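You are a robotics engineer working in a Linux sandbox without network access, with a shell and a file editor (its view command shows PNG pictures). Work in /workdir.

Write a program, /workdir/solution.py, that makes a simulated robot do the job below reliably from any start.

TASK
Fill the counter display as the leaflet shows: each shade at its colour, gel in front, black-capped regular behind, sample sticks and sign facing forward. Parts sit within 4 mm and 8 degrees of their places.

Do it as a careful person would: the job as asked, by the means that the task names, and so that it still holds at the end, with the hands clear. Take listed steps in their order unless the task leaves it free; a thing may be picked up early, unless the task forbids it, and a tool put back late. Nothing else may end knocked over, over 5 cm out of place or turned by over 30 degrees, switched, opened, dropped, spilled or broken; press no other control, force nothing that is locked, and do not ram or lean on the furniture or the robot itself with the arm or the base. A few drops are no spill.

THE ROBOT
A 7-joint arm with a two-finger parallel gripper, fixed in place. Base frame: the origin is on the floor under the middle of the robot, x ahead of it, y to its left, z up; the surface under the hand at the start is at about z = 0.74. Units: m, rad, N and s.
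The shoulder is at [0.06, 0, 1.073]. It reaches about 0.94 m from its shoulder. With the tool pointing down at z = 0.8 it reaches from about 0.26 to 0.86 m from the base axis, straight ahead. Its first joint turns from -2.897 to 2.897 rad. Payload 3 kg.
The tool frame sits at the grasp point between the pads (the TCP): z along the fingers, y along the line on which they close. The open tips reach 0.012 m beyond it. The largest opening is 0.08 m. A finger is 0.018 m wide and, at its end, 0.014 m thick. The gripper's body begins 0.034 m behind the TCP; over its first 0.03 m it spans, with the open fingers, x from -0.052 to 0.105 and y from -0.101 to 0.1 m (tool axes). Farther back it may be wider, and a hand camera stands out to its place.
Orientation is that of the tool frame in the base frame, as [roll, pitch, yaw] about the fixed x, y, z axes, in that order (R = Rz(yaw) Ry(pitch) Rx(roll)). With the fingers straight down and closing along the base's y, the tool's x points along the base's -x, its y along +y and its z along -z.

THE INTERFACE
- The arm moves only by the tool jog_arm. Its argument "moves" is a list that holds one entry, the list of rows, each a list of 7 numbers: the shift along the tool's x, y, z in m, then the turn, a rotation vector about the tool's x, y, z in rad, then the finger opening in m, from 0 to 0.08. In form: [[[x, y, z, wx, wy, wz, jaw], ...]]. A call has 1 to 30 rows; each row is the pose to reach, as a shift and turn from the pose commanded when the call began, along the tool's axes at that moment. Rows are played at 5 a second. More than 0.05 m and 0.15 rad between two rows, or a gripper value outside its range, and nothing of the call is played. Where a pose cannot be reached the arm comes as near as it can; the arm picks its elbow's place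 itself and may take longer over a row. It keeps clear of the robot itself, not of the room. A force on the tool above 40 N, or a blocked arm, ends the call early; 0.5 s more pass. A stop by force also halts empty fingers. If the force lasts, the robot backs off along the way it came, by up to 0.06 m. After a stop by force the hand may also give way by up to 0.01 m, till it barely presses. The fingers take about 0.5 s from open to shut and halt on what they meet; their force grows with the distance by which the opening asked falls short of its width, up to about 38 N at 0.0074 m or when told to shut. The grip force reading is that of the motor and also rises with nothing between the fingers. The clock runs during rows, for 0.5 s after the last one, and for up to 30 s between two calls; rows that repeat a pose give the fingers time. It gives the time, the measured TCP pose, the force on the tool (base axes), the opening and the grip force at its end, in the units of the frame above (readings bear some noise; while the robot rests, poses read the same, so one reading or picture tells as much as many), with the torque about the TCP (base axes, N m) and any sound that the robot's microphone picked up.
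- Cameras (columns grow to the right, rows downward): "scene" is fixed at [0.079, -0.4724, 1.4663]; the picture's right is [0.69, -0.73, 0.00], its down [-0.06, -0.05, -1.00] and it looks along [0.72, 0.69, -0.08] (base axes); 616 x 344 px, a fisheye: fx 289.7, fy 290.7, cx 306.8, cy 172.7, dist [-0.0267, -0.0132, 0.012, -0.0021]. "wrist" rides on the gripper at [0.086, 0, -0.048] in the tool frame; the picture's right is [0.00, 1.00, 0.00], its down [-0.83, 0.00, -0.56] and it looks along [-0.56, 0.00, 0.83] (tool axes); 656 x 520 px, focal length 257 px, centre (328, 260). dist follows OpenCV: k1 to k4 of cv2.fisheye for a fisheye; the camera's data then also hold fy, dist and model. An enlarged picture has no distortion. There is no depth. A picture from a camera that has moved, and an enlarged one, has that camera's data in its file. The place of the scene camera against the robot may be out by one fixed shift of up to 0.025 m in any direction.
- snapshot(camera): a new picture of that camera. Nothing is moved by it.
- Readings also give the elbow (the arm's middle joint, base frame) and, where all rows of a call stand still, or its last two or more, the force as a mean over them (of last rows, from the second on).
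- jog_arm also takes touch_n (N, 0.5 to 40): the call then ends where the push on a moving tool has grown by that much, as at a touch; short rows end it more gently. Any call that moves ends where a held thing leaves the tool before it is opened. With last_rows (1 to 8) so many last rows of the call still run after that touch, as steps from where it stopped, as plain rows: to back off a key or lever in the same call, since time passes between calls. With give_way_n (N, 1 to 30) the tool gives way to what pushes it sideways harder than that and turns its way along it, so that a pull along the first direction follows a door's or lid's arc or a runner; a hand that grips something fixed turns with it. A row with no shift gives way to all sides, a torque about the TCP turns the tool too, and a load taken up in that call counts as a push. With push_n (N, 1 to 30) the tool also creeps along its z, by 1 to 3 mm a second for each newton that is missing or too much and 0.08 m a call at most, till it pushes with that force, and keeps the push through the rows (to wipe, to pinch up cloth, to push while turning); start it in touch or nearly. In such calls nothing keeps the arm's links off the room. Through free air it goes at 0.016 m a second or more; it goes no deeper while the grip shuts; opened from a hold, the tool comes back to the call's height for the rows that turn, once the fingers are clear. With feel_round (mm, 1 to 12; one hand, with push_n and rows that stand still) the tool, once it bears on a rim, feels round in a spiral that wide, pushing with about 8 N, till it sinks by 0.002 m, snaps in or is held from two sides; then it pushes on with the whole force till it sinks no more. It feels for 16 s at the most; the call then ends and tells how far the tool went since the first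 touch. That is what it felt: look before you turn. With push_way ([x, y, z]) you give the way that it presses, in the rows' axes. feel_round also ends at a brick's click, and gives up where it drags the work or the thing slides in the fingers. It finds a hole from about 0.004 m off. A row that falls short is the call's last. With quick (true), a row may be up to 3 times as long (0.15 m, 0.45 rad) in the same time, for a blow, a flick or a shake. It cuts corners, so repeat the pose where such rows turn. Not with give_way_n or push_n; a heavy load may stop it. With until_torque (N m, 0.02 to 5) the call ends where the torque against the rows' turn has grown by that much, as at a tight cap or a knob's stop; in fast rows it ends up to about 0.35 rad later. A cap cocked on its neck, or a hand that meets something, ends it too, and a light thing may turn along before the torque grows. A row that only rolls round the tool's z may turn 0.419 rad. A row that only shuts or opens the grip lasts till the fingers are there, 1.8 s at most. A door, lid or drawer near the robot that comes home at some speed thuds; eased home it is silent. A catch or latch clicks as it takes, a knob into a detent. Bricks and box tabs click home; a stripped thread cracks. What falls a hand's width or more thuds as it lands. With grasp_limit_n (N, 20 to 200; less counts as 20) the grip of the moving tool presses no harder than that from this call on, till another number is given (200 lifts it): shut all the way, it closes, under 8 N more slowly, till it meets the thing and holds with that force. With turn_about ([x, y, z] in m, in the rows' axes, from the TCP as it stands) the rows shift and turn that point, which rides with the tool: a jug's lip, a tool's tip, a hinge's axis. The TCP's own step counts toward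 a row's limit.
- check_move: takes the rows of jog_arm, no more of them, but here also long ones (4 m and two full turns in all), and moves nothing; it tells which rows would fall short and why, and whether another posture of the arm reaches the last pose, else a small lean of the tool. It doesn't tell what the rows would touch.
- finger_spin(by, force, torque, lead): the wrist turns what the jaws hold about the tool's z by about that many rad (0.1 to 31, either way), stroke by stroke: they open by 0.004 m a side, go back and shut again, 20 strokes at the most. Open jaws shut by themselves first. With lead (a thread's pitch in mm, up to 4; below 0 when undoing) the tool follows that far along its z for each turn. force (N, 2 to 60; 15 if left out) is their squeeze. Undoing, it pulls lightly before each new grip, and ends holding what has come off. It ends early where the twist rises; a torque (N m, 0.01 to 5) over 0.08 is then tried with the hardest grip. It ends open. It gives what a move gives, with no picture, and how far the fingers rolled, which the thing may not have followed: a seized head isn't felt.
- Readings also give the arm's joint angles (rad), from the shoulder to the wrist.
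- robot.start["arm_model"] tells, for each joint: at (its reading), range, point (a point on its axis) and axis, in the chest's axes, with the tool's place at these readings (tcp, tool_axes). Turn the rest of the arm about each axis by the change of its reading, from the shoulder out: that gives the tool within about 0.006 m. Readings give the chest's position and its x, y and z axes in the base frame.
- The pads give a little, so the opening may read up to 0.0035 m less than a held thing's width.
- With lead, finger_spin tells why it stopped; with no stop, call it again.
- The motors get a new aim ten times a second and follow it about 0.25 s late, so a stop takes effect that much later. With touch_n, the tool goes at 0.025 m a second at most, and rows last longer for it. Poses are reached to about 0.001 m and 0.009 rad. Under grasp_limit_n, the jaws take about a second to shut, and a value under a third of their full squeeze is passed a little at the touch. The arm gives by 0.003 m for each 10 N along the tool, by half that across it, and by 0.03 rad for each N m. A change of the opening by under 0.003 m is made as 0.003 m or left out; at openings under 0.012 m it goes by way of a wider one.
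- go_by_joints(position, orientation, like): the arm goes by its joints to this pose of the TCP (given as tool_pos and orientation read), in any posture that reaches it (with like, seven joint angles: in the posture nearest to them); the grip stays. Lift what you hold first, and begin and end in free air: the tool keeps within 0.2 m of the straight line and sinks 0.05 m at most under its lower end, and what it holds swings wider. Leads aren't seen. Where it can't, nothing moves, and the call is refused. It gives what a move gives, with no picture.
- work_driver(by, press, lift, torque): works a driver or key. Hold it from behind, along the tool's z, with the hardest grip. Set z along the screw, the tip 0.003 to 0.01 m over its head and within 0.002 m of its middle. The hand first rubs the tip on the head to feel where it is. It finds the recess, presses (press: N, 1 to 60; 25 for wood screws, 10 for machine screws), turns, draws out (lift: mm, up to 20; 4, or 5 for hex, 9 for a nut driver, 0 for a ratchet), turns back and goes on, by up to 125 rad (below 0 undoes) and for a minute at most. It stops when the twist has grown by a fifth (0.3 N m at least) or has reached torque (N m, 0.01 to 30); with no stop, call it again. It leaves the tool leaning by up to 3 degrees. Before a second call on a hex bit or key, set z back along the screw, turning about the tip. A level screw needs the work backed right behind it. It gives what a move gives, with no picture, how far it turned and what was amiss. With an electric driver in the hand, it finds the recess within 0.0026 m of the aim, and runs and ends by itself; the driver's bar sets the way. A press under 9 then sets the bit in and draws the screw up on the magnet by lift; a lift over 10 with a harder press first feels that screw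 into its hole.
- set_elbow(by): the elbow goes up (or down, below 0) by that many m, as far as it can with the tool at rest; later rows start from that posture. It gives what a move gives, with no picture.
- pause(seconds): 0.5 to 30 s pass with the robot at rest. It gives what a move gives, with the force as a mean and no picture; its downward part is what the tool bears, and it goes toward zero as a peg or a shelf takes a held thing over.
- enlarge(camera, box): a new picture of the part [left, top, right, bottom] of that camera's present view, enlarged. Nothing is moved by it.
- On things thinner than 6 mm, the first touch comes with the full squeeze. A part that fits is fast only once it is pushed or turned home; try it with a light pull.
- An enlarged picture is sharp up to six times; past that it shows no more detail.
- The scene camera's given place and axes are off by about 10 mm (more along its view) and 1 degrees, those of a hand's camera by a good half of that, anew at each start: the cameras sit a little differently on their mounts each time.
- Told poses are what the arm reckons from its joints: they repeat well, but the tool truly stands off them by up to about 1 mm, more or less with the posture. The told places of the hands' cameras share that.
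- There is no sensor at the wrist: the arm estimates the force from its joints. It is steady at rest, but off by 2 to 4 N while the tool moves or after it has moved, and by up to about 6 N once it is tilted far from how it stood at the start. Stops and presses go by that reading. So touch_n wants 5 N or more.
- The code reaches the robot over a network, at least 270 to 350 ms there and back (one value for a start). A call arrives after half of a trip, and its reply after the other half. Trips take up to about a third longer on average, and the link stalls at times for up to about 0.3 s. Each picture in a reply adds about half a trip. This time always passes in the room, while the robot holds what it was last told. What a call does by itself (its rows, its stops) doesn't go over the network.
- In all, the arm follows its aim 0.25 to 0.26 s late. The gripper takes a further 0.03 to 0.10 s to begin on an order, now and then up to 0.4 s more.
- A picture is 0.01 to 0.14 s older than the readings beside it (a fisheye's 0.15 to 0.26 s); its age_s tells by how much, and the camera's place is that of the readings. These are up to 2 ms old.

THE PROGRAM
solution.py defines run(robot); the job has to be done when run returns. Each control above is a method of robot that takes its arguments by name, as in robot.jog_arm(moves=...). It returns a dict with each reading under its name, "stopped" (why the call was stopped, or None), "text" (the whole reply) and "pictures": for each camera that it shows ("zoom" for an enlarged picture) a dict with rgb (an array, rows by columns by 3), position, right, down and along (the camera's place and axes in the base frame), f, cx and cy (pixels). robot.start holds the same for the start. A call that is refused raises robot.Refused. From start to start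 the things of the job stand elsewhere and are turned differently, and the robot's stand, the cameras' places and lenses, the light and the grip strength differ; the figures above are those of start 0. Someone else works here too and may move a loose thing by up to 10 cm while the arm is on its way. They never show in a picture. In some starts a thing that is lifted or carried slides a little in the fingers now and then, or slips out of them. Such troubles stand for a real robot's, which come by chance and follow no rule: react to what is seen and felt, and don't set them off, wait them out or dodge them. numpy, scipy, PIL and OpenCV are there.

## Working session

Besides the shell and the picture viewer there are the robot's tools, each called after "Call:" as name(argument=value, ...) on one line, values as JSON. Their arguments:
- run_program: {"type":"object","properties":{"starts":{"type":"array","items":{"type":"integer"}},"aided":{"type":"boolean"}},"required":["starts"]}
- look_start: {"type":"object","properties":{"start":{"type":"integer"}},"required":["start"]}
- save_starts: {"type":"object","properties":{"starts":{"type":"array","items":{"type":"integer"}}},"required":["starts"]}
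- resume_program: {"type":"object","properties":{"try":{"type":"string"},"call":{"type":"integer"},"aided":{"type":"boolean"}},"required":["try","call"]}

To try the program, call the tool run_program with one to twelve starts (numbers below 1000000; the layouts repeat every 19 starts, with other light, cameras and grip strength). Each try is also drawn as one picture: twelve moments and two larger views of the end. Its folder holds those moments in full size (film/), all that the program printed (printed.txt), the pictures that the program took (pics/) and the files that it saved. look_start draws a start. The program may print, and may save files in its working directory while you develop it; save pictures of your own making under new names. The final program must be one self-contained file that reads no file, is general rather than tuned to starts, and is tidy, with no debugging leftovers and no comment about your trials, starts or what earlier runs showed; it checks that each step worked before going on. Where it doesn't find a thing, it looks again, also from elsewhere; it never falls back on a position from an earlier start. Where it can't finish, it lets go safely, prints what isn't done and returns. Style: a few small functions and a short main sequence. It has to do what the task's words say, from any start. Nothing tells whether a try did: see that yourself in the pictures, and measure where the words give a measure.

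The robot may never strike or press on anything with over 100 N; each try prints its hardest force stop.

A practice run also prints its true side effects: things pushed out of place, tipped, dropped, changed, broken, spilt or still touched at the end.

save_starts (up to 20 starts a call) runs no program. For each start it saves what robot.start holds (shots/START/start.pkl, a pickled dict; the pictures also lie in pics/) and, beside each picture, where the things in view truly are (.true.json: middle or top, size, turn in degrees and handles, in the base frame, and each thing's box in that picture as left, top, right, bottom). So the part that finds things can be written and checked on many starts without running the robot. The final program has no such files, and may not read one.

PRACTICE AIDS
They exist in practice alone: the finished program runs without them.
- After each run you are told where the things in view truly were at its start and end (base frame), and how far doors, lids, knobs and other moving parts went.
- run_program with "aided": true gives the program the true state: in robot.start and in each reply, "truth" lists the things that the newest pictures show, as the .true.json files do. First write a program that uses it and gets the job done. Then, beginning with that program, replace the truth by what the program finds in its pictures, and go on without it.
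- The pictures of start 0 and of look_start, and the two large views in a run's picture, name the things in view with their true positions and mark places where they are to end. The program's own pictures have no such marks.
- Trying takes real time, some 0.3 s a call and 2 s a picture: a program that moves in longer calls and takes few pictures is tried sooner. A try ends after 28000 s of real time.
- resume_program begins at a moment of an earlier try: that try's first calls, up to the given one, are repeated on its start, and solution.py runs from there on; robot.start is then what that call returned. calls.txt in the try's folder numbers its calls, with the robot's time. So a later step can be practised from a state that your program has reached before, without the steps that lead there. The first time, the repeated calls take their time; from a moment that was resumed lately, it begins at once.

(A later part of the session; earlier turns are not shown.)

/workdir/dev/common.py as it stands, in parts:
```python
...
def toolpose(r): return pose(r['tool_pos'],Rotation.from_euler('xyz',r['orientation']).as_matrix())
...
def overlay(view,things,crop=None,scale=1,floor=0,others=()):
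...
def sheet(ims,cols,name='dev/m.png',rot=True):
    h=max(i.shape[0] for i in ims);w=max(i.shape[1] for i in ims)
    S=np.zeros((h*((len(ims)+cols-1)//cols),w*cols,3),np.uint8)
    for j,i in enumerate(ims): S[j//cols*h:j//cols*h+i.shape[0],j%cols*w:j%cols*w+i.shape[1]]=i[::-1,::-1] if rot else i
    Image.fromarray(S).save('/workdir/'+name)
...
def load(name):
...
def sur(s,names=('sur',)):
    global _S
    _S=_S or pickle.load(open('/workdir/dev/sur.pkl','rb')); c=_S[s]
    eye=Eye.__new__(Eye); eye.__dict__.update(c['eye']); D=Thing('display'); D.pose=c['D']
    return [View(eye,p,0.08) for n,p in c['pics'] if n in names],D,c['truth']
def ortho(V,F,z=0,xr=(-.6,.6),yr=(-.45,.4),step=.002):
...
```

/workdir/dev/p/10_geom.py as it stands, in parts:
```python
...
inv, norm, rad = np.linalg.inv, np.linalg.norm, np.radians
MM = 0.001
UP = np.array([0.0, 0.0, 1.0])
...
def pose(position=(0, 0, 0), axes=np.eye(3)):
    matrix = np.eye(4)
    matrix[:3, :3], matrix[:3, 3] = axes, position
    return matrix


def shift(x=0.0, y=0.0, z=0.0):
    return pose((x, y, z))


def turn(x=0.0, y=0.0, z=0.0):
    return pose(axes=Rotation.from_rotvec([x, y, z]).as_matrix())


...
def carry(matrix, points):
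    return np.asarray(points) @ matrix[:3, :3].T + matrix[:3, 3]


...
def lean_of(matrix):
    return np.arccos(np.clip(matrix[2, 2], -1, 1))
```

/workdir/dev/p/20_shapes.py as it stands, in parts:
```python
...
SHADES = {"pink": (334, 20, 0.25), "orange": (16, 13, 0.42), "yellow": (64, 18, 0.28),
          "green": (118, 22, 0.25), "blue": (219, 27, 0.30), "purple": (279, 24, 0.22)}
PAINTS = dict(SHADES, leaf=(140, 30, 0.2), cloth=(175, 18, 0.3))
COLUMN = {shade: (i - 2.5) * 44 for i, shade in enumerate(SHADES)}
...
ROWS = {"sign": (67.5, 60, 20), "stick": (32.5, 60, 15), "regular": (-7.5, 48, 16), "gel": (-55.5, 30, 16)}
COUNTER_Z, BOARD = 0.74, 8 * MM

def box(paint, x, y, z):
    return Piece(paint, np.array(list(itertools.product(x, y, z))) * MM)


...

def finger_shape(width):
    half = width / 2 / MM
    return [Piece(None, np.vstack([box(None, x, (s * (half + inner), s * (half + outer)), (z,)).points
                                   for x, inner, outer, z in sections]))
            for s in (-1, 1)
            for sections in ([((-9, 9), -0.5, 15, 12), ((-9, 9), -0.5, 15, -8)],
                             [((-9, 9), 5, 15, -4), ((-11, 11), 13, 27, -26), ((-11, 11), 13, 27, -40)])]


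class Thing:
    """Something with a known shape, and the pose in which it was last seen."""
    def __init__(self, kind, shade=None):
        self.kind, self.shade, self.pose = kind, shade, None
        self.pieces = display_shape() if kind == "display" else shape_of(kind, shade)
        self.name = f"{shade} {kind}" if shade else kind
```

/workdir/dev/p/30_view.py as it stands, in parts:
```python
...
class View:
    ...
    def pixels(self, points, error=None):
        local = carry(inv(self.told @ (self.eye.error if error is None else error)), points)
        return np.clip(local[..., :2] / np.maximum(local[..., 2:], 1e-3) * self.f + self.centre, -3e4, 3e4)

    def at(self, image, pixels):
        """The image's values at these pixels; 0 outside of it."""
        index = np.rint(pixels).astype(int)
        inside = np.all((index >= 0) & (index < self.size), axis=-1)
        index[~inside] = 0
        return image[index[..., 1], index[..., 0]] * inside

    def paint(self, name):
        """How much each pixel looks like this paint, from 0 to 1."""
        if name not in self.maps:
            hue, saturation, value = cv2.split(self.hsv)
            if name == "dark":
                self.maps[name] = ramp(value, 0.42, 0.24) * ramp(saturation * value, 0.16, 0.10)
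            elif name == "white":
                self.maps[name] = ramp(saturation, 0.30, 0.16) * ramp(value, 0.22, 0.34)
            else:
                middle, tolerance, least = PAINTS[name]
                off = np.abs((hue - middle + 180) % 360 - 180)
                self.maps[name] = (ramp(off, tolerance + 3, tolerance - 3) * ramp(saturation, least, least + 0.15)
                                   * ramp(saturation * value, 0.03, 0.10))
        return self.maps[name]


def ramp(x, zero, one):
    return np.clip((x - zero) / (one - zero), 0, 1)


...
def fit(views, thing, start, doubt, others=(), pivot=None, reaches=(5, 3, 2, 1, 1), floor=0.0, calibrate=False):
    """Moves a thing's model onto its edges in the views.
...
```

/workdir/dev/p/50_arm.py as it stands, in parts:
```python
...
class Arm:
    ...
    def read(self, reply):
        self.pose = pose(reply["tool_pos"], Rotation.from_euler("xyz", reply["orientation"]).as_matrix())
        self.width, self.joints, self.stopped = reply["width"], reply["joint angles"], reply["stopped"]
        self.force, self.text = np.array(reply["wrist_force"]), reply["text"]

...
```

View /workdir/dev/m.png

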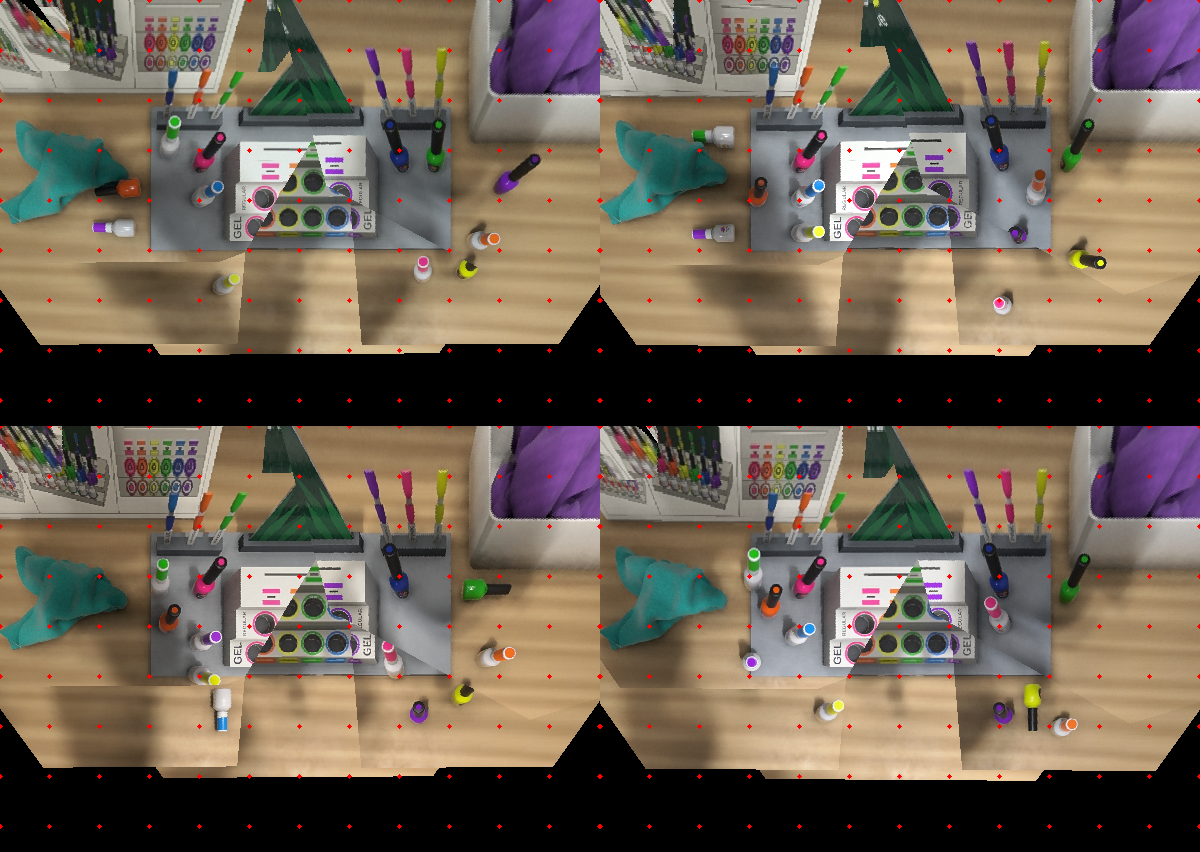

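```bash
cd /workdir; python3 - <<'E'
import re
s=open('dev/p/20_shapes.py').read()
s=s.replace('''        self.name = f"{shade} {kind}" if shade else kind
''','''        self.name = f"{shade} {kind}" if shade else kind
        self.points = np.vstack([piece.points for piece in self.pieces])
        self.bottle, self.length = kind in ("gel", "regular"), self.points[:, 2].max()
''')
open('dev/p/20_shapes.py','w').write(s)
E
cat > dev/p/45_search.py <<'E'


def painted(views, paint, points):
    """For each point, the sum of this paint over the views and the number of views that show it."""
    total = shown = 0
    for view in views:
        spots = view.pixels(points)
        free = view.at(view.free, spots)
        total, shown = total + view.at(view.paint(paint), spots) * free, shown + free
    return total, shown


def likeness(views, thing, places):
    """For each place, how well the thing's large pieces would show their paints there, from 0 to 1."""
    scores, chance = [], np.random.default_rng(0)
    for paint, points in thing.pieces:
        if np.ptp(points[:, 2]) > 15 * MM:
            middle = (points.min(0) + points.max(0)) / 2
            probes = middle + (chance.choice(points, 24) - middle) * chance.uniform(0.45, 0.95, (24, 1))
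            total, shown = painted(views, paint, np.array([carry(place, probes) for place in places]))
            scores.append(total.sum(1) / (shown.sum(1) + 3))
    return np.prod(scores, axis=0) ** (1 / len(scores))


def counter_grid(frame, cell, height=0.0):
    x, y = np.meshgrid(np.arange(-0.6, 0.6, cell), np.arange(-0.4, 0.4, cell))
    return carry(frame, np.dstack([x, y, 0 * x + height]))


def guesses(views, thing, frame, stances):
    """Poses that put the thing's coloured piece on a patch of its colour, the likeliest first."""
    paint, points = next(piece for piece in thing.pieces if piece.paint not in ("white", "dark"))
    middle, axes = (points.min(0) + points.max(0)) / 2, pose(axes=frame[:3, :3])
    grid = counter_grid(frame, 4 * MM, carry(stances[0], middle)[2])
    total, shown = painted(views, paint, grid)
    layer = (total / (shown + 0.5)).astype(np.float32)
    layer = cv2.GaussianBlur(layer, (0, 0), 1.2) - 0.7 * cv2.GaussianBlur(layer, (0, 0), 6)
    peaks = (layer > 0.08) & (layer == cv2.dilate(layer, np.ones((5, 5))))
    places = [pose(spot, (axes @ stance)[:3, :3]) @ shift(*-middle)
              for spot in grid[peaks][np.argsort(-layer[peaks])[:12]] for stance in stances]
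    return [places[k] for k in np.argsort(-likeness(views, thing, places))] if places else []


def climb(views, thing, place):
    """Slides and turns a guess over the counter to where its paints match best."""
    chance, size = np.random.default_rng(0), np.ptp(thing.points, axis=0).max()
    for spread in (0.1, 0.05, 0.025):
        centre = shift(*carry(place, (0, 0, thing.length / 2)))
        steps = chance.normal(size=(60, 3)) * spread
        places = [place] + [centre @ shift(x * size, y * size) @ turn(z=2 * a) @ inv(centre) @ place for x, y, a in steps]
        place = places[np.argmax(likeness(views, thing, places))]
    return place


def refit(views, thing, place, others, slack=6):
    """Fits a part that rests near this place; gives its pose and how well it matches, from 0 to 1."""
    upright, middle = lean_of(place) < 0.5, carry(place, (0, 0, thing.length / 2))
    lean = 0.2 if thing.bottle and upright else 3 if upright else 5
    doubt = (slack, slack, 3 if len(views) > 1 else 0.3, lean, lean, 0.1 if thing.bottle and upright else 8)
    place, share = fit(views, thing, place, doubt, others, pivot=shift(*middle), reaches=(slack, 3, 2, 1.5, 1),
                       floor=COUNTER_Z + (0.028 if upright and not thing.bottle else 0))
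    return place, np.sqrt(share * likeness(views, thing, [place])[0])


def find(views, thing, frame, others):
    """The pose of a part that stands or lies anywhere on the counter, and how well it matches."""
    rest = 16.5 * MM if thing.bottle else 3 * MM
    lying = [turn(z=a) @ shift(z=rest + BOARD / 2) @ turn(x=side * np.pi / 2)
             for a in np.arange(16) * np.pi / 8 for side in ((1,) if thing.bottle else (1, -1))]
    found = [(None, 0.0)]
    for stances in ([shift(z=BOARD / 2 if thing.bottle else BOARD)], lying):
        tried = []
        for guess in guesses(views, thing, frame, stances):
            if len(tried) < 2 and all(norm(guess[:3, 3] - other[:3, 3]) > 0.02 for other in tried):
                tried.append(guess)
                found.append(refit(views, thing, climb(views, thing, guess), others, 8))
    return max(found, key=lambda result: result[1])
E
cat > dev/t7.py <<'E'
exec(open('/workdir/dev/common.py').read())
def tname(t): return {'gel':f'{t.shade} gel tester','regular':f'{t.shade} regular tester','stick':f'{t.shade} sample stick','sign':'green header sign'}[t.kind]
for s in map(int,sys.argv[1:]):
    V,D,T=sur(s); t0=time.time(); out=[]
    for t in [Thing('sign')]+[Thing(k,sh) for k in ('stick','regular','gel') for sh in SHADES]:
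        p,q=find(V,t,D.pose,[D]); 
        if p is None: out.append(f'{t.name}:NONE'); continue
        c=carry(p,(0,0,t.length/2)); tr=T.get(tname(t))
        e=norm(c-tr['centre'])*1000 if tr else -1
        l=carry(inv(D.pose),c)*1000
        out.append(f"{t.name[:2]}{t.kind[0].upper()} {q:.2f}"+(f" e{e:.0f}" if tr else f" ({l[0]:.0f},{l[1]:.0f},{l[2]:.0f})")+(f" L{np.degrees(lean_of(p)):.0f}" if lean_of(p)>.1 else ''))
    print(s,f'{time.time()-t0:.0f}s',' | '.join(out))
E
python3 dev/t7.py 3 9 14 & python3 dev/t7.py 0 18 12; wait
```

```text
3 6s siS 0.31 (-9,177,78) | piS 0.81 e1 | orS 0.72 e1 | yeS 0.73 e1 | grS 0.72 e2 | blS 0.68 e1 | puS 0.32 (622,248,7) L90 | piR 0.67 e2 | orR 0.77 e5 L93 | yeR 0.60 e4 | grR 0.69 e3 | blR 0.60 e2 | puR 0.72 (398,25,44) | piG 0.69 e3 | orG 0.63 e3 | yeG 0.66 e2 | grG 0.67 e2 | blG 0.69 e2 | puG 0.33 (613,223,20) L90
9 6s siS 0.33 (-5,304,3) L91 | piS 0.76 e2 | orS 0.83 e4 | yeS 0.74 e4 | grS 0.79 e4 | blS 0.77 e4 | puS 0.35 (604,257,7) L91 | piR 0.68 e4 | orR 0.74 e3 | yeR 0.72 e2 | grR 0.63 e2 | blR 0.62 e4 | puR 0.70 (235,-76,51) | piG 0.62 e2 | orG 0.71 e3 | yeG 0.66 e2 | grG 0.65 e3 L89 | blG 0.68 e2 | puG 0.34 (212,-65,20) L89
14 6s siS 0.36 (21,244,9) L88 | piS 0.80 e3 | orS 0.79 e2 | yeS 0.78 e3 | grS 0.76 e2 | blS 0.79 e2 | puS 0.79 (185,144,57) | piR 0.74 e2 | orR 0.70 e2 | yeR 0.72 e3 | grR 0.77 e3 L90 | blR 0.67 e3 | puR 0.68 (237,-179,43) | piG 0.70 e2 | orG 0.68 e4 | yeG 0.69 e2 | grG 0.70 e2 | blG 0.88 e2 L91 | puG 0.38 (613,227,21) L91
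0 7s siS 0.25 (-10,179,78) | piS 0.82 e2 | orS 0.81 e2 | yeS 0.74 e2 | grS 0.80 e1 | blS 0.77 e1 | puS 0.31 (612,252,7) L90 | piR 0.69 e1 | orR 0.79 e2 L90 | yeR 0.74 e2 | grR 0.75 e3 | blR 0.68 e3 | puR 0.80 e1 | piG 0.69 e2 | orG 0.68 e2 | yeG 0.63 e2 | grG 0.74 e2 | blG 0.73 e1 | puG 0.36 e479 L90
18 7s siS 0.30 (-13,162,76) | piS 0.83 e2 | orS 0.83 e3 | yeS 0.81 e1 | grS 0.77 e3 | blS 0.78 e2 | puS 0.82 (186,143,58) | piR 0.67 e3 | orR 0.63 e2 | yeR 0.30 e655 L92 | grR 0.35 e29 L88 | blR 0.57 e1 | puR 0.73 (210,10,51) | piG 0.33 e710 | orG 0.64 e1 | yeG 0.56 e1 | grG 0.73 e2 | blG 0.69 e1 | puG 0.29 (213,-16,22) L88
12 6s siS 0.31 (-9,299,4) L91 | piS 0.84 e2 | orS 0.81 e2 | yeS 0.79 e1 | grS 0.73 e1 | blS 0.77 e3 | puS 0.71 (185,142,57) | piR 0.70 e2 | orR 0.66 e1 | yeR 0.46 e12 L90 | grR 0.58 e4 | blR 0.63 e2 | puR 0.67 (209,-181,42) | piG 0.76 e1 | orG 0.54 e3 | yeG 0.33 e484 | grG 0.68 e3 | blG 0.77 e1 | puG 0.31 (388,170,42)
```

```bash
cd /workdir; cat > dev/t8.py <<'E'
exec(open('/workdir/dev/common.py').read())
ims=[]
cols=dict(pink=(255,0,150),orange=(255,120,0),yellow=(255,255,0),green=(0,255,0),blue=(0,80,255),purple=(170,0,255),leaf=(0,120,60),dark=(90,90,90))
def pm(v):
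    o=np.zeros(v.raw.shape)
    for k,c in cols.items(): o=np.maximum(o,v.paint(k)[...,None]*c)
    return (o*v.free[...,None]).astype(np.uint8)
for s,i in ((18,3),(12,2)):
    V,D,T=sur(s); v=V[i]; ims+=[(v.rgb*255).clip(0,255).astype(np.uint8)[:400],pm(v)[:400]]; print(v.eye.gain)
sheet(ims,2)
E
python3 dev/t8.py
```

```text
[0.95 0.99 1.07]
[0.99 1.   1.01]
```

View /workdir/dev/m.png

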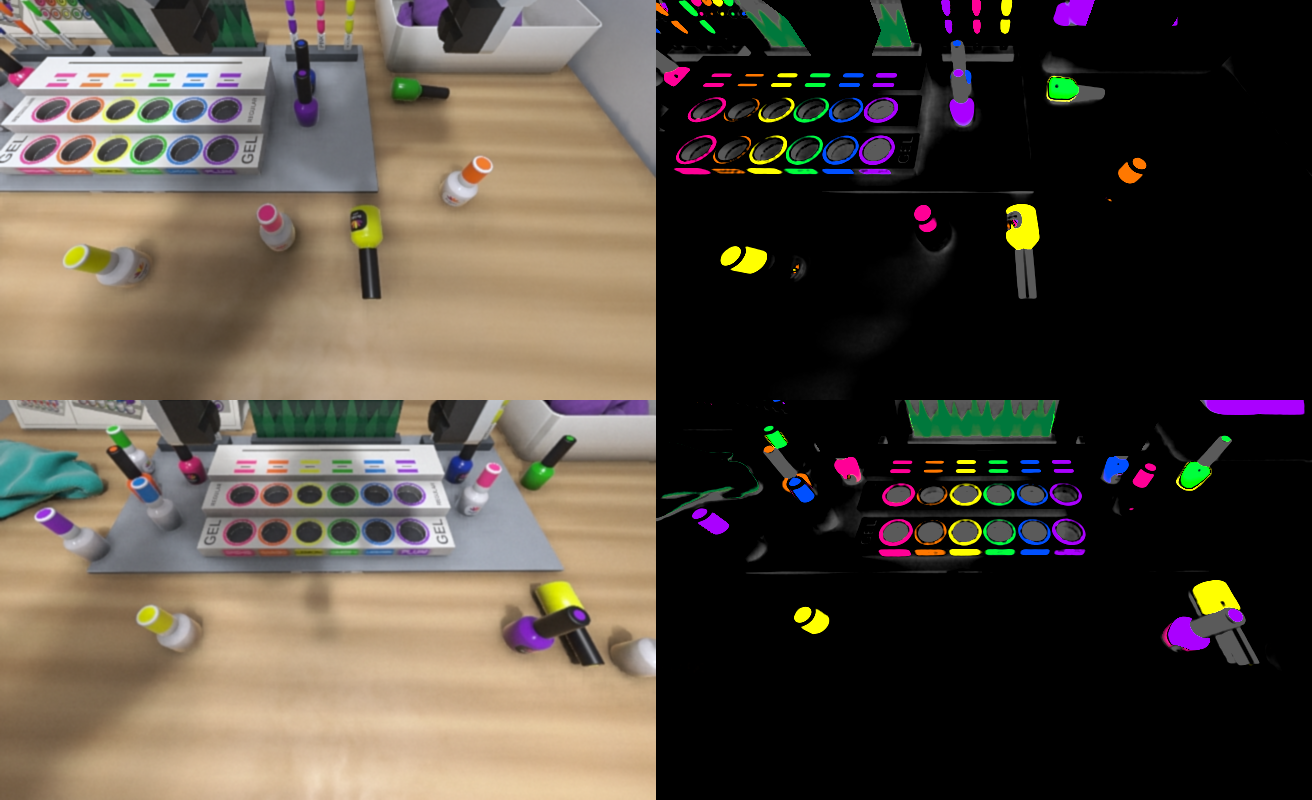

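```bash
cd /workdir; python3 - <<'E'
s=open('dev/p/20_shapes.py').read()
s=s.replace('PAINTS = dict(SHADES, leaf=(140, 30, 0.2), cloth=(175, 18, 0.3))','PAINTS = dict(SHADES, leaf=(135, 40, 0.12), cloth=(175, 18, 0.3), wood=(33, 13, 0.16))')
s=s.replace('COUNTER_Z, BOARD = 0.74, 8 * MM','COUNTER_Z, BOARD, CELL = 0.74, 8 * MM, 2 * MM')
s=s.replace('''def finger_shape(width):''','''def base_shape():
    """The display's steps, the board under it and the racks on that board."""
    return [box(None, (-301, 301), (-98, 188), (0, 8)), box(None, (-158, 158), (-80, 80), (8, 30)),
            box(None, (-158, 158), (-32, 80), (8, 48)), box(None, (-158, 158), (16, 80), (8, 60)),
            box(None, (-295, 295), (132, 164), (8, 26))]


def finger_shape(width):''')
open('dev/p/20_shapes.py','w').write(s)
s=open('dev/p/30_view.py').read()
s=s.replace('''                                   * ramp(saturation * value, 0.03, 0.10))
''','''                                   * ramp(saturation * value, 0.03, 0.10))
            if name == "leaf":
                self.maps[name] = np.maximum(self.maps[name], 0.8 * self.paint("dark"))
''')
open('dev/p/30_view.py','w').write(s)
s=open('dev/p/45_search.py').read()
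s=s.replace('''def counter_grid(frame, cell, height=0.0):
    x, y = np.meshgrid(np.arange(-0.6, 0.6, cell), np.arange(-0.4, 0.4, cell))
    return carry(frame, np.dstack([x, y, 0 * x + height]))
''','''def disc(radius):
    size = 2 * round(radius / CELL) + 1
    return cv2.getStructuringElement(cv2.MORPH_ELLIPSE, (size, size))


class Counter:
    """A map of the counter round the board, with the heights of what must be left alone."""

    def __init__(self, frame, views):
        self.frame, self.corner = frame, np.array([-0.65, -0.45])
        x, y = np.meshgrid(np.arange(650) * CELL + self.corner[0], np.arange(420) * CELL + self.corner[1])
        self.grid = carry(frame, np.dstack([x, y, 0 * x]))
        board = self.draw(np.zeros(x.shape, np.float32), frame, base_shape()[:1]) > 0
        (wood, shown), (cloth, _) = painted(views, "wood", self.grid), painted(views, "cloth", self.grid)
        cloth = cv2.morphologyEx(np.uint8(cloth > 0.7 * shown), cv2.MORPH_OPEN, disc(0.004))
        hidden = np.uint8((wood < 0.4) & (shown > 0) & ~board & (cv2.dilate(cloth, disc(0.02)) == 0))
        self.bulky = cv2.morphologyEx(hidden, cv2.MORPH_OPEN, disc(0.03))
        self.clutter = np.float32(np.maximum(cloth * 0.012, cv2.dilate(self.bulky, disc(0.012)) * 0.10))
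        self.clutter[y > 0.29] = 1.0

    def cells(self, points):
        """Column and row in the map, and height over the counter."""
        local = carry(inv(self.frame), points)
        return np.clip((local[..., :2] - self.corner) / CELL, 0, np.array(self.grid.shape[1::-1]) - 1), local[..., 2]

    def draw(self, heights, place, pieces):
        for piece in pieces:
            cells, z = self.cells(carry(place, piece.points))
            layer = np.zeros_like(heights)
            cv2.fillConvexPoly(layer, cv2.convexHull(np.int32(cells * 16)), float(z.max()), shift=4)
            np.maximum(heights, layer, out=heights)
        return heights
''')
s=s.replace('def guesses(views, thing, frame, stances):','def guesses(views, thing, counter, stances):')
s=s.replace('pose(axes=frame[:3, :3])','pose(axes=counter.frame[:3, :3])')
s=s.replace('grid = counter_grid(frame, 4 * MM, carry(stances[0], middle)[2])','grid = counter.grid[::2, ::2] + UP * carry(stances[0], middle)[2]')
s=s.replace('layer = (total / (shown + 0.5)).astype(np.float32)','layer = np.float32(total / (shown + 1))')
s=s.replace('peaks = (layer > 0.08) & (layer == cv2.dilate(layer, np.ones((5, 5))))','peaks = (layer > 0.06) & (layer == cv2.dilate(layer, np.ones((5, 5)))) & (counter.clutter[::2, ::2] < 0.05)')
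s=s.replace('[:12]]','[:25]]')
s=s.replace('def find(views, thing, frame, others):','def find(views, thing, counter, others):').replace('guesses(views, thing, frame, stances)','guesses(views, thing, counter, stances)')
open('dev/p/45_search.py','w').write(s)
s=open('dev/t7.py').read()
s=s.replace('out=[]','out=[]; C=Counter(D.pose,V)').replace('find(V,t,D.pose,[D])','find(V,t,C,[D])')
s=s.replace('''        out.append(f"{t.name[:2]}''','''        if q<0.6 or e>5 or t.kind=='sign': out.append(f"{t.name[:2]}''')
open('dev/t7.py','w').write(s)
E
cat > dev/t6.py <<'E'
exec(open('/workdir/dev/common.py').read())
ims=[]
for s in (0,2,3,6,7,8,9,12,13,14,17,18):
    V,D,T=sur(s); C=Counter(D.pose,V); h=C.draw(C.clutter.copy(),D.pose,base_shape())
    o=ortho(V,D.pose,xr=(-.65,.65),yr=(-.45,.39))[:420,:650]; o[...,2]=np.maximum(o[...,2]//2,np.clip(h[::-1]*2500+(h[::-1]>0)*100,0,255).astype(np.uint8)); ims.append(cv2.resize(o,None,fx=.55,fy=.55,interpolation=cv2.INTER_AREA))
sheet(ims,3,rot=False)
E
python3 dev/t6.py; python3 dev/t7.py 3 9 14 2 6 7 & python3 dev/t7.py 0 18 12 8 13 17; wait
```

```text
3 7s siS 0.32 (-4,214,78) | orR 0.77 e5 L93
9 7s siS 0.42 (-10,168,76) | puG 0.34 (374,170,43)
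14 7s siS 0.29 (-148,137,79)
2 7s siS 0.47 (-23,209,78) | piS 0.70 e6 | yeS 0.70 e8 | orR 0.57 e4 | grR 0.59 e4 | blR 0.64 e6 | yeG 0.57 e2 | grG 0.40 e704 L91
6 7s siS 0.67 (-0,151,78) | orR 0.59 e2 | grG 0.38 e647 L89 | blG 0.59 e2
7 7s siS 0.33 (-132,142,78) | orR 0.58 e3 | orG 0.34 e564 L90 | yeG 0.52 e4 | grG 0.63 e6
0 7s siS 0.31 (165,147,78)
18 7s siS 0.55 (4,181,77) | grR 0.34 e27 L88 | blR 0.57 e1 | yeG 0.55 e1
12 7s siS 0.30 (-166,135,79) | grR 0.60 e4 | orG 0.53 e3
8 7s siS 0.33 (-43,293,5) L90 | grR 0.58 e7 L89
13 7s siS 0.28 (157,150,77) | orR 0.59 e2 | grR 0.59 e5 L91 | orG 0.58 e3 | puG 0.58 e2
17 7s siS 0.35 (-30,276,8) L90 | grR 0.59 e2 | blR 0.56 e3 | puR 0.54 (210,-187,42) | yeG 0.48 e3
```

View /workdir/dev/m.png

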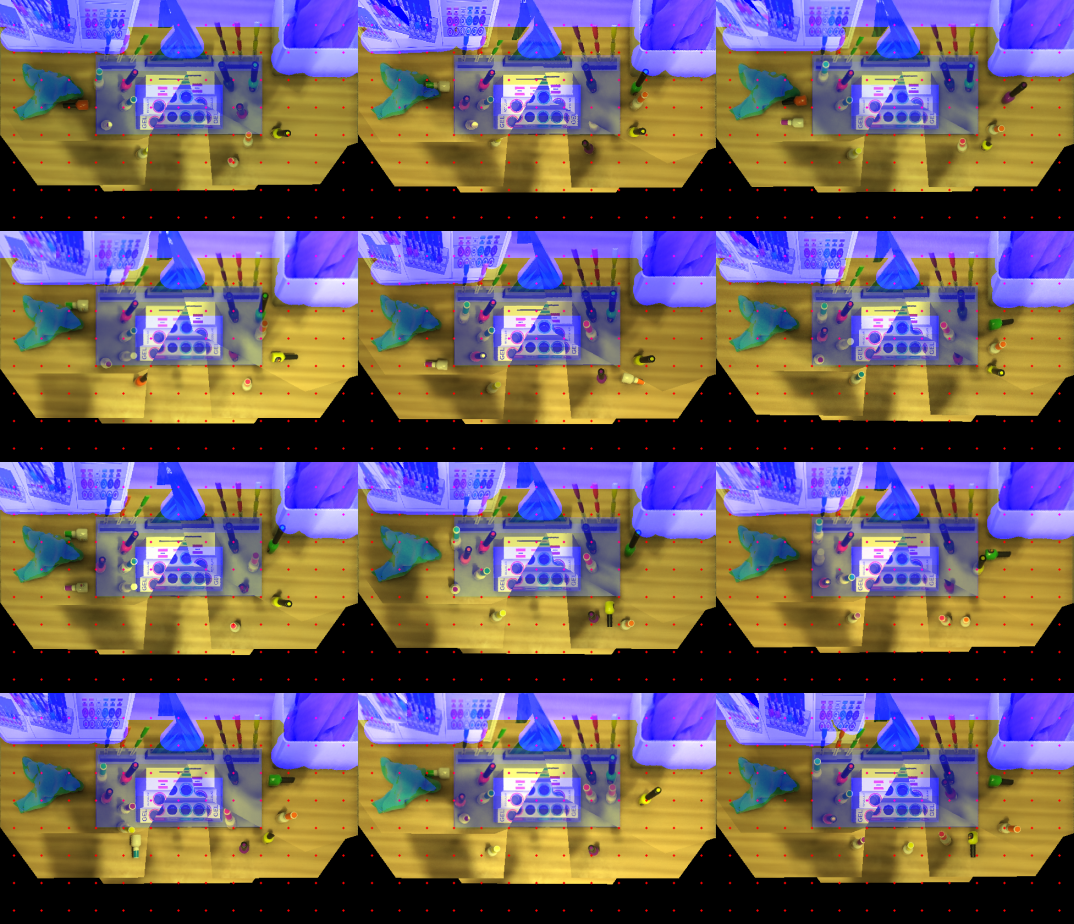

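```bash
cd /workdir; cat > dev/t8.py <<'E'
exec(open('/workdir/dev/common.py').read())
ims=[]
for s,k,sh,xy in ((9,'gel','purple',(-.37,-.065)),(2,'gel','green',(-.355,.065)),(6,'gel','green',(-.367,.109)),(7,'gel','orange',(.342,-.156)),(18,'regular','green',(.377,.059))):
    V,D,T=sur(s); t=Thing(k,sh); C=Counter(D.pose,V)
    lying=[turn(z=a) @ shift(z=0.0205) @ turn(x=np.pi / 2) for a in np.arange(16) * np.pi / 8]
    G=guesses(V,t,C,lying); L=likeness(V,t,G)
    print(s,[(np.rint(carry(inv(D.pose)@g,(0,0,.04))[:2]*1000),round(l,2)) for g,l in zip(G[:3],L)])
    g=climb(V,t,G[0]); print('  ',likeness(V,t,[g]),refit(V,t,g,[D],8)[1]); t.pose=refit(V,t,g,[D],8)[0]
    for v in V:
        u=v.pixels(carry(D.pose,(*xy,.016)))
        if v.at(v.free,u[None])[0]: 
            ims.append(cv2.getRectSubPix(overlay(v,[t],scale=2),(220,160),tuple(map(float,u*2))))
sheet(ims,5)
E
python3 dev/t8.py
```

```text
9 [(array([213., -61.]), np.float64(0.9)), (array([221., -56.]), np.float64(0.89)), (array([208., -69.]), np.float64(0.89))]
   [0.94] 0.2717892632767107
2 [(array([350.,  35.]), np.float64(0.71)), (array([359.,  36.]), np.float64(0.64)), (array([ -4., -87.]), np.float64(0.62))]
   [0.76] 0.401312818104311
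6 [(array([269.,  53.]), np.float64(0.87)), (array([277.,  48.]), np.float64(0.86)), (array([264.,  61.]), np.float64(0.83))]
   [0.89] 0.26056939759131986
7 [(array([-212.,  -53.]), np.float64(0.87)), (array([-218.,  -45.]), np.float64(0.86)), (array([-251.,  -78.]), np.float64(0.84))]
   [0.9] 0.34188736569339123
18 [(array([358.,  80.]), np.float64(0.64)), (array([366.,  82.]), np.float64(0.53)), (array([380.,  76.]), np.float64(0.47))]
   [0.71] 0.3388288306229276
```

View /workdir/dev/m.png

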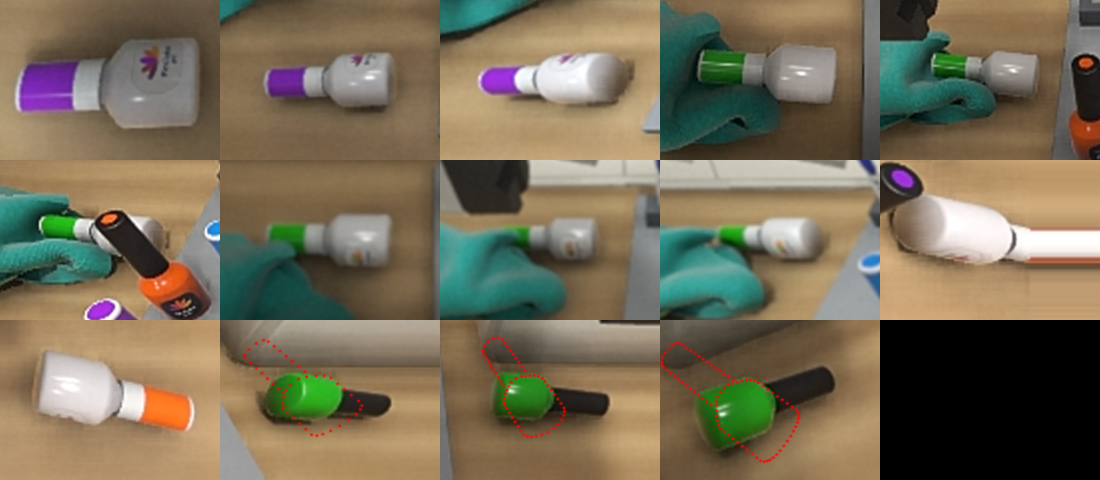

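```bash
cd /workdir; python3 - <<'E'
s=open('dev/p/45_search.py').read()
i=s.index('def find(')
s=s[:i]+'''def find(views, thing, counter, others):
    """The pose of a part that stands or lies anywhere on the counter, and how well it matches."""
    rest = 16.5 * MM if thing.bottle else 3 * MM
    lying = [turn(z=a) @ shift(z=rest + BOARD / 2) @ turn(x=side * np.pi / 2)
             for a in np.arange(16) * np.pi / 8 for side in ((1,) if thing.bottle else (1, -1))]
    taken = np.array([point for other in others for point in spine(other, other.pose)])
    best = None, 0.0
    for stances in ([shift(z=BOARD / 2 if thing.bottle else BOARD)], lying):
        tried = []
        for guess in guesses(views, thing, counter, stances):
            line = spine(thing, guess)
            if len(tried) == 8 or best[1] > 0.6:
                break
            if norm(taken[:, None] - line, axis=2).min() > 0.017 and all(np.abs(line - old).max() > 0.025 for old in tried):
                tried.append(line)
                best = max(best, refit(views, thing, climb(views, thing, guess), others, 8), key=lambda result: result[1])
    return best
'''
s=s.replace('''def climb(''','''def spine(thing, place):
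    return carry(place, np.outer(np.linspace(0.1, 0.9, 5), UP * thing.length))


def climb(''')
s=s.replace('''        self.clutter = np.float32(np.maximum(cloth * 0.012, cv2.dilate(self.bulky, disc(0.012)) * 0.10))
''','''        self.cloth, self.clutter = cloth * 0.03, np.float32(cv2.dilate(bulky, disc(0.012)) * 0.10)
''').replace('self.bulky =','bulky =')
open('dev/p/45_search.py','w').write(s)
s=open('dev/t7.py').read()
s=s.replace('out=[];','out=[]; O=[D];').replace('find(V,t,C,[D])','find(V,t,C,O)').replace('        c=carry(p','        t.pose=p\n        if q>.45: O.append(t)\n        c=carry(p').replace(" or t.kind=='sign'","").replace("[Thing('sign')]+","")
open('dev/t7.py','w').write(s)
E
python3 dev/t7.py 3 9 14 2 6 7 & python3 dev/t7.py 0 18 12 8 13 17; wait
cat > dev/t8.py <<'E'
exec(open('/workdir/dev/common.py').read())
for s in range(19):
    st=pickle.load(open(f'shots/{s}/start.pkl','rb')); T={t['name']:t for c in ('scene','wrist') for t in json.load(open(f'shots/{s}/pics/000_{c}.true.json'))['things']}
    t=T['stepped counter display']; F=pose([*t['centre'][:2],.74])@turn(z=rad(t['yaw'])); H=inv(F)@toolpose(st)
    print(s,H[:3,3],round(np.degrees(np.arctan2(H[0,0],-H[1,0]))),carry(inv(F),(0.06,0,1.073)),end=' | ')
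E
python3 dev/t8.py
```

```text
3 5s orR 0.77 e5 L93
9 6s 
14 6s 
2 10s piS 0.70 e6 | yeS 0.70 e8 | orR 0.57 e4 | grR 0.59 e4 | blR 0.64 e6 | yeG 0.57 e2
6 9s orR 0.59 e2 | blG 0.60 e2
7 9s orR 0.58 e3 | yeG 0.52 e4 | grG 0.63 e6
0 4s 
18 9s grR 0.66 e7 L88 | blR 0.57 e1 | yeG 0.55 e1
12 8s grR 0.60 e4 | orG 0.53 e3
8 5s grR 0.58 e7 L89
13 8s orR 0.59 e2 | grR 0.65 e5 L91 | puG 0.58 e2
17 11s grR 0.59 e2 | blR 0.56 e3 | puR 0.54 (210,-187,42) | yeG 0.48 e3
0 [-0.16 -0.12  0.32] -45 [-0.05 -0.63  0.33] | 1 [ 0.13 -0.34  0.3 ] -45 [-0.15 -0.63  0.33] | 2 [ 0.18 -0.35  0.28] -45 [-0.05 -0.63  0.33] | 3 [ 0.31 -0.32  0.3 ] -45 [-0.05 -0.63  0.33] | 4 [-0.22 -0.1   0.35] 1 [-0.18 -0.57  0.33] | 5 [ 0.17 -0.2   0.36] 0 [-0.09 -0.56  0.33] | 6 [ 0.18 -0.43  0.34] 0 [-0.14 -0.56  0.33] | 7 [-0.04 -0.2   0.36] -45 [-0.05 -0.63  0.33] | 8 [ 0.26 -0.44  0.34] -45 [-0.05 -0.63  0.33] | 9 [-0.29 -0.11  0.27] 0 [-0.09 -0.56  0.33] | 10 [-0.17 -0.12  0.31] -45 [-0.05 -0.63  0.33] | 11 [ 0.15 -0.44  0.32] -45 [-0.15 -0.63  0.33] | 12 [-0.1  -0.14  0.3 ] 45 [-0.13 -0.58  0.33] | 13 [ 0.19 -0.31  0.33] 0 [-0.09 -0.56  0.33] | 14 [ 0.14 -0.33  0.27] -90 [-0.18 -0.62  0.33] | 15 [-0.38 -0.12  0.28] 0 [-0.14 -0.56  0.33] | 16 [ 0.2  -0.41  0.31] -90 [-0.18 -0.62  0.33] | 17 [ 0.22 -0.34  0.29] 0 [-0.09 -0.56  0.33] | 18 [ 0.15 -0.37  0.37] -45 [-0.05 -0.63  0.33] | 
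```

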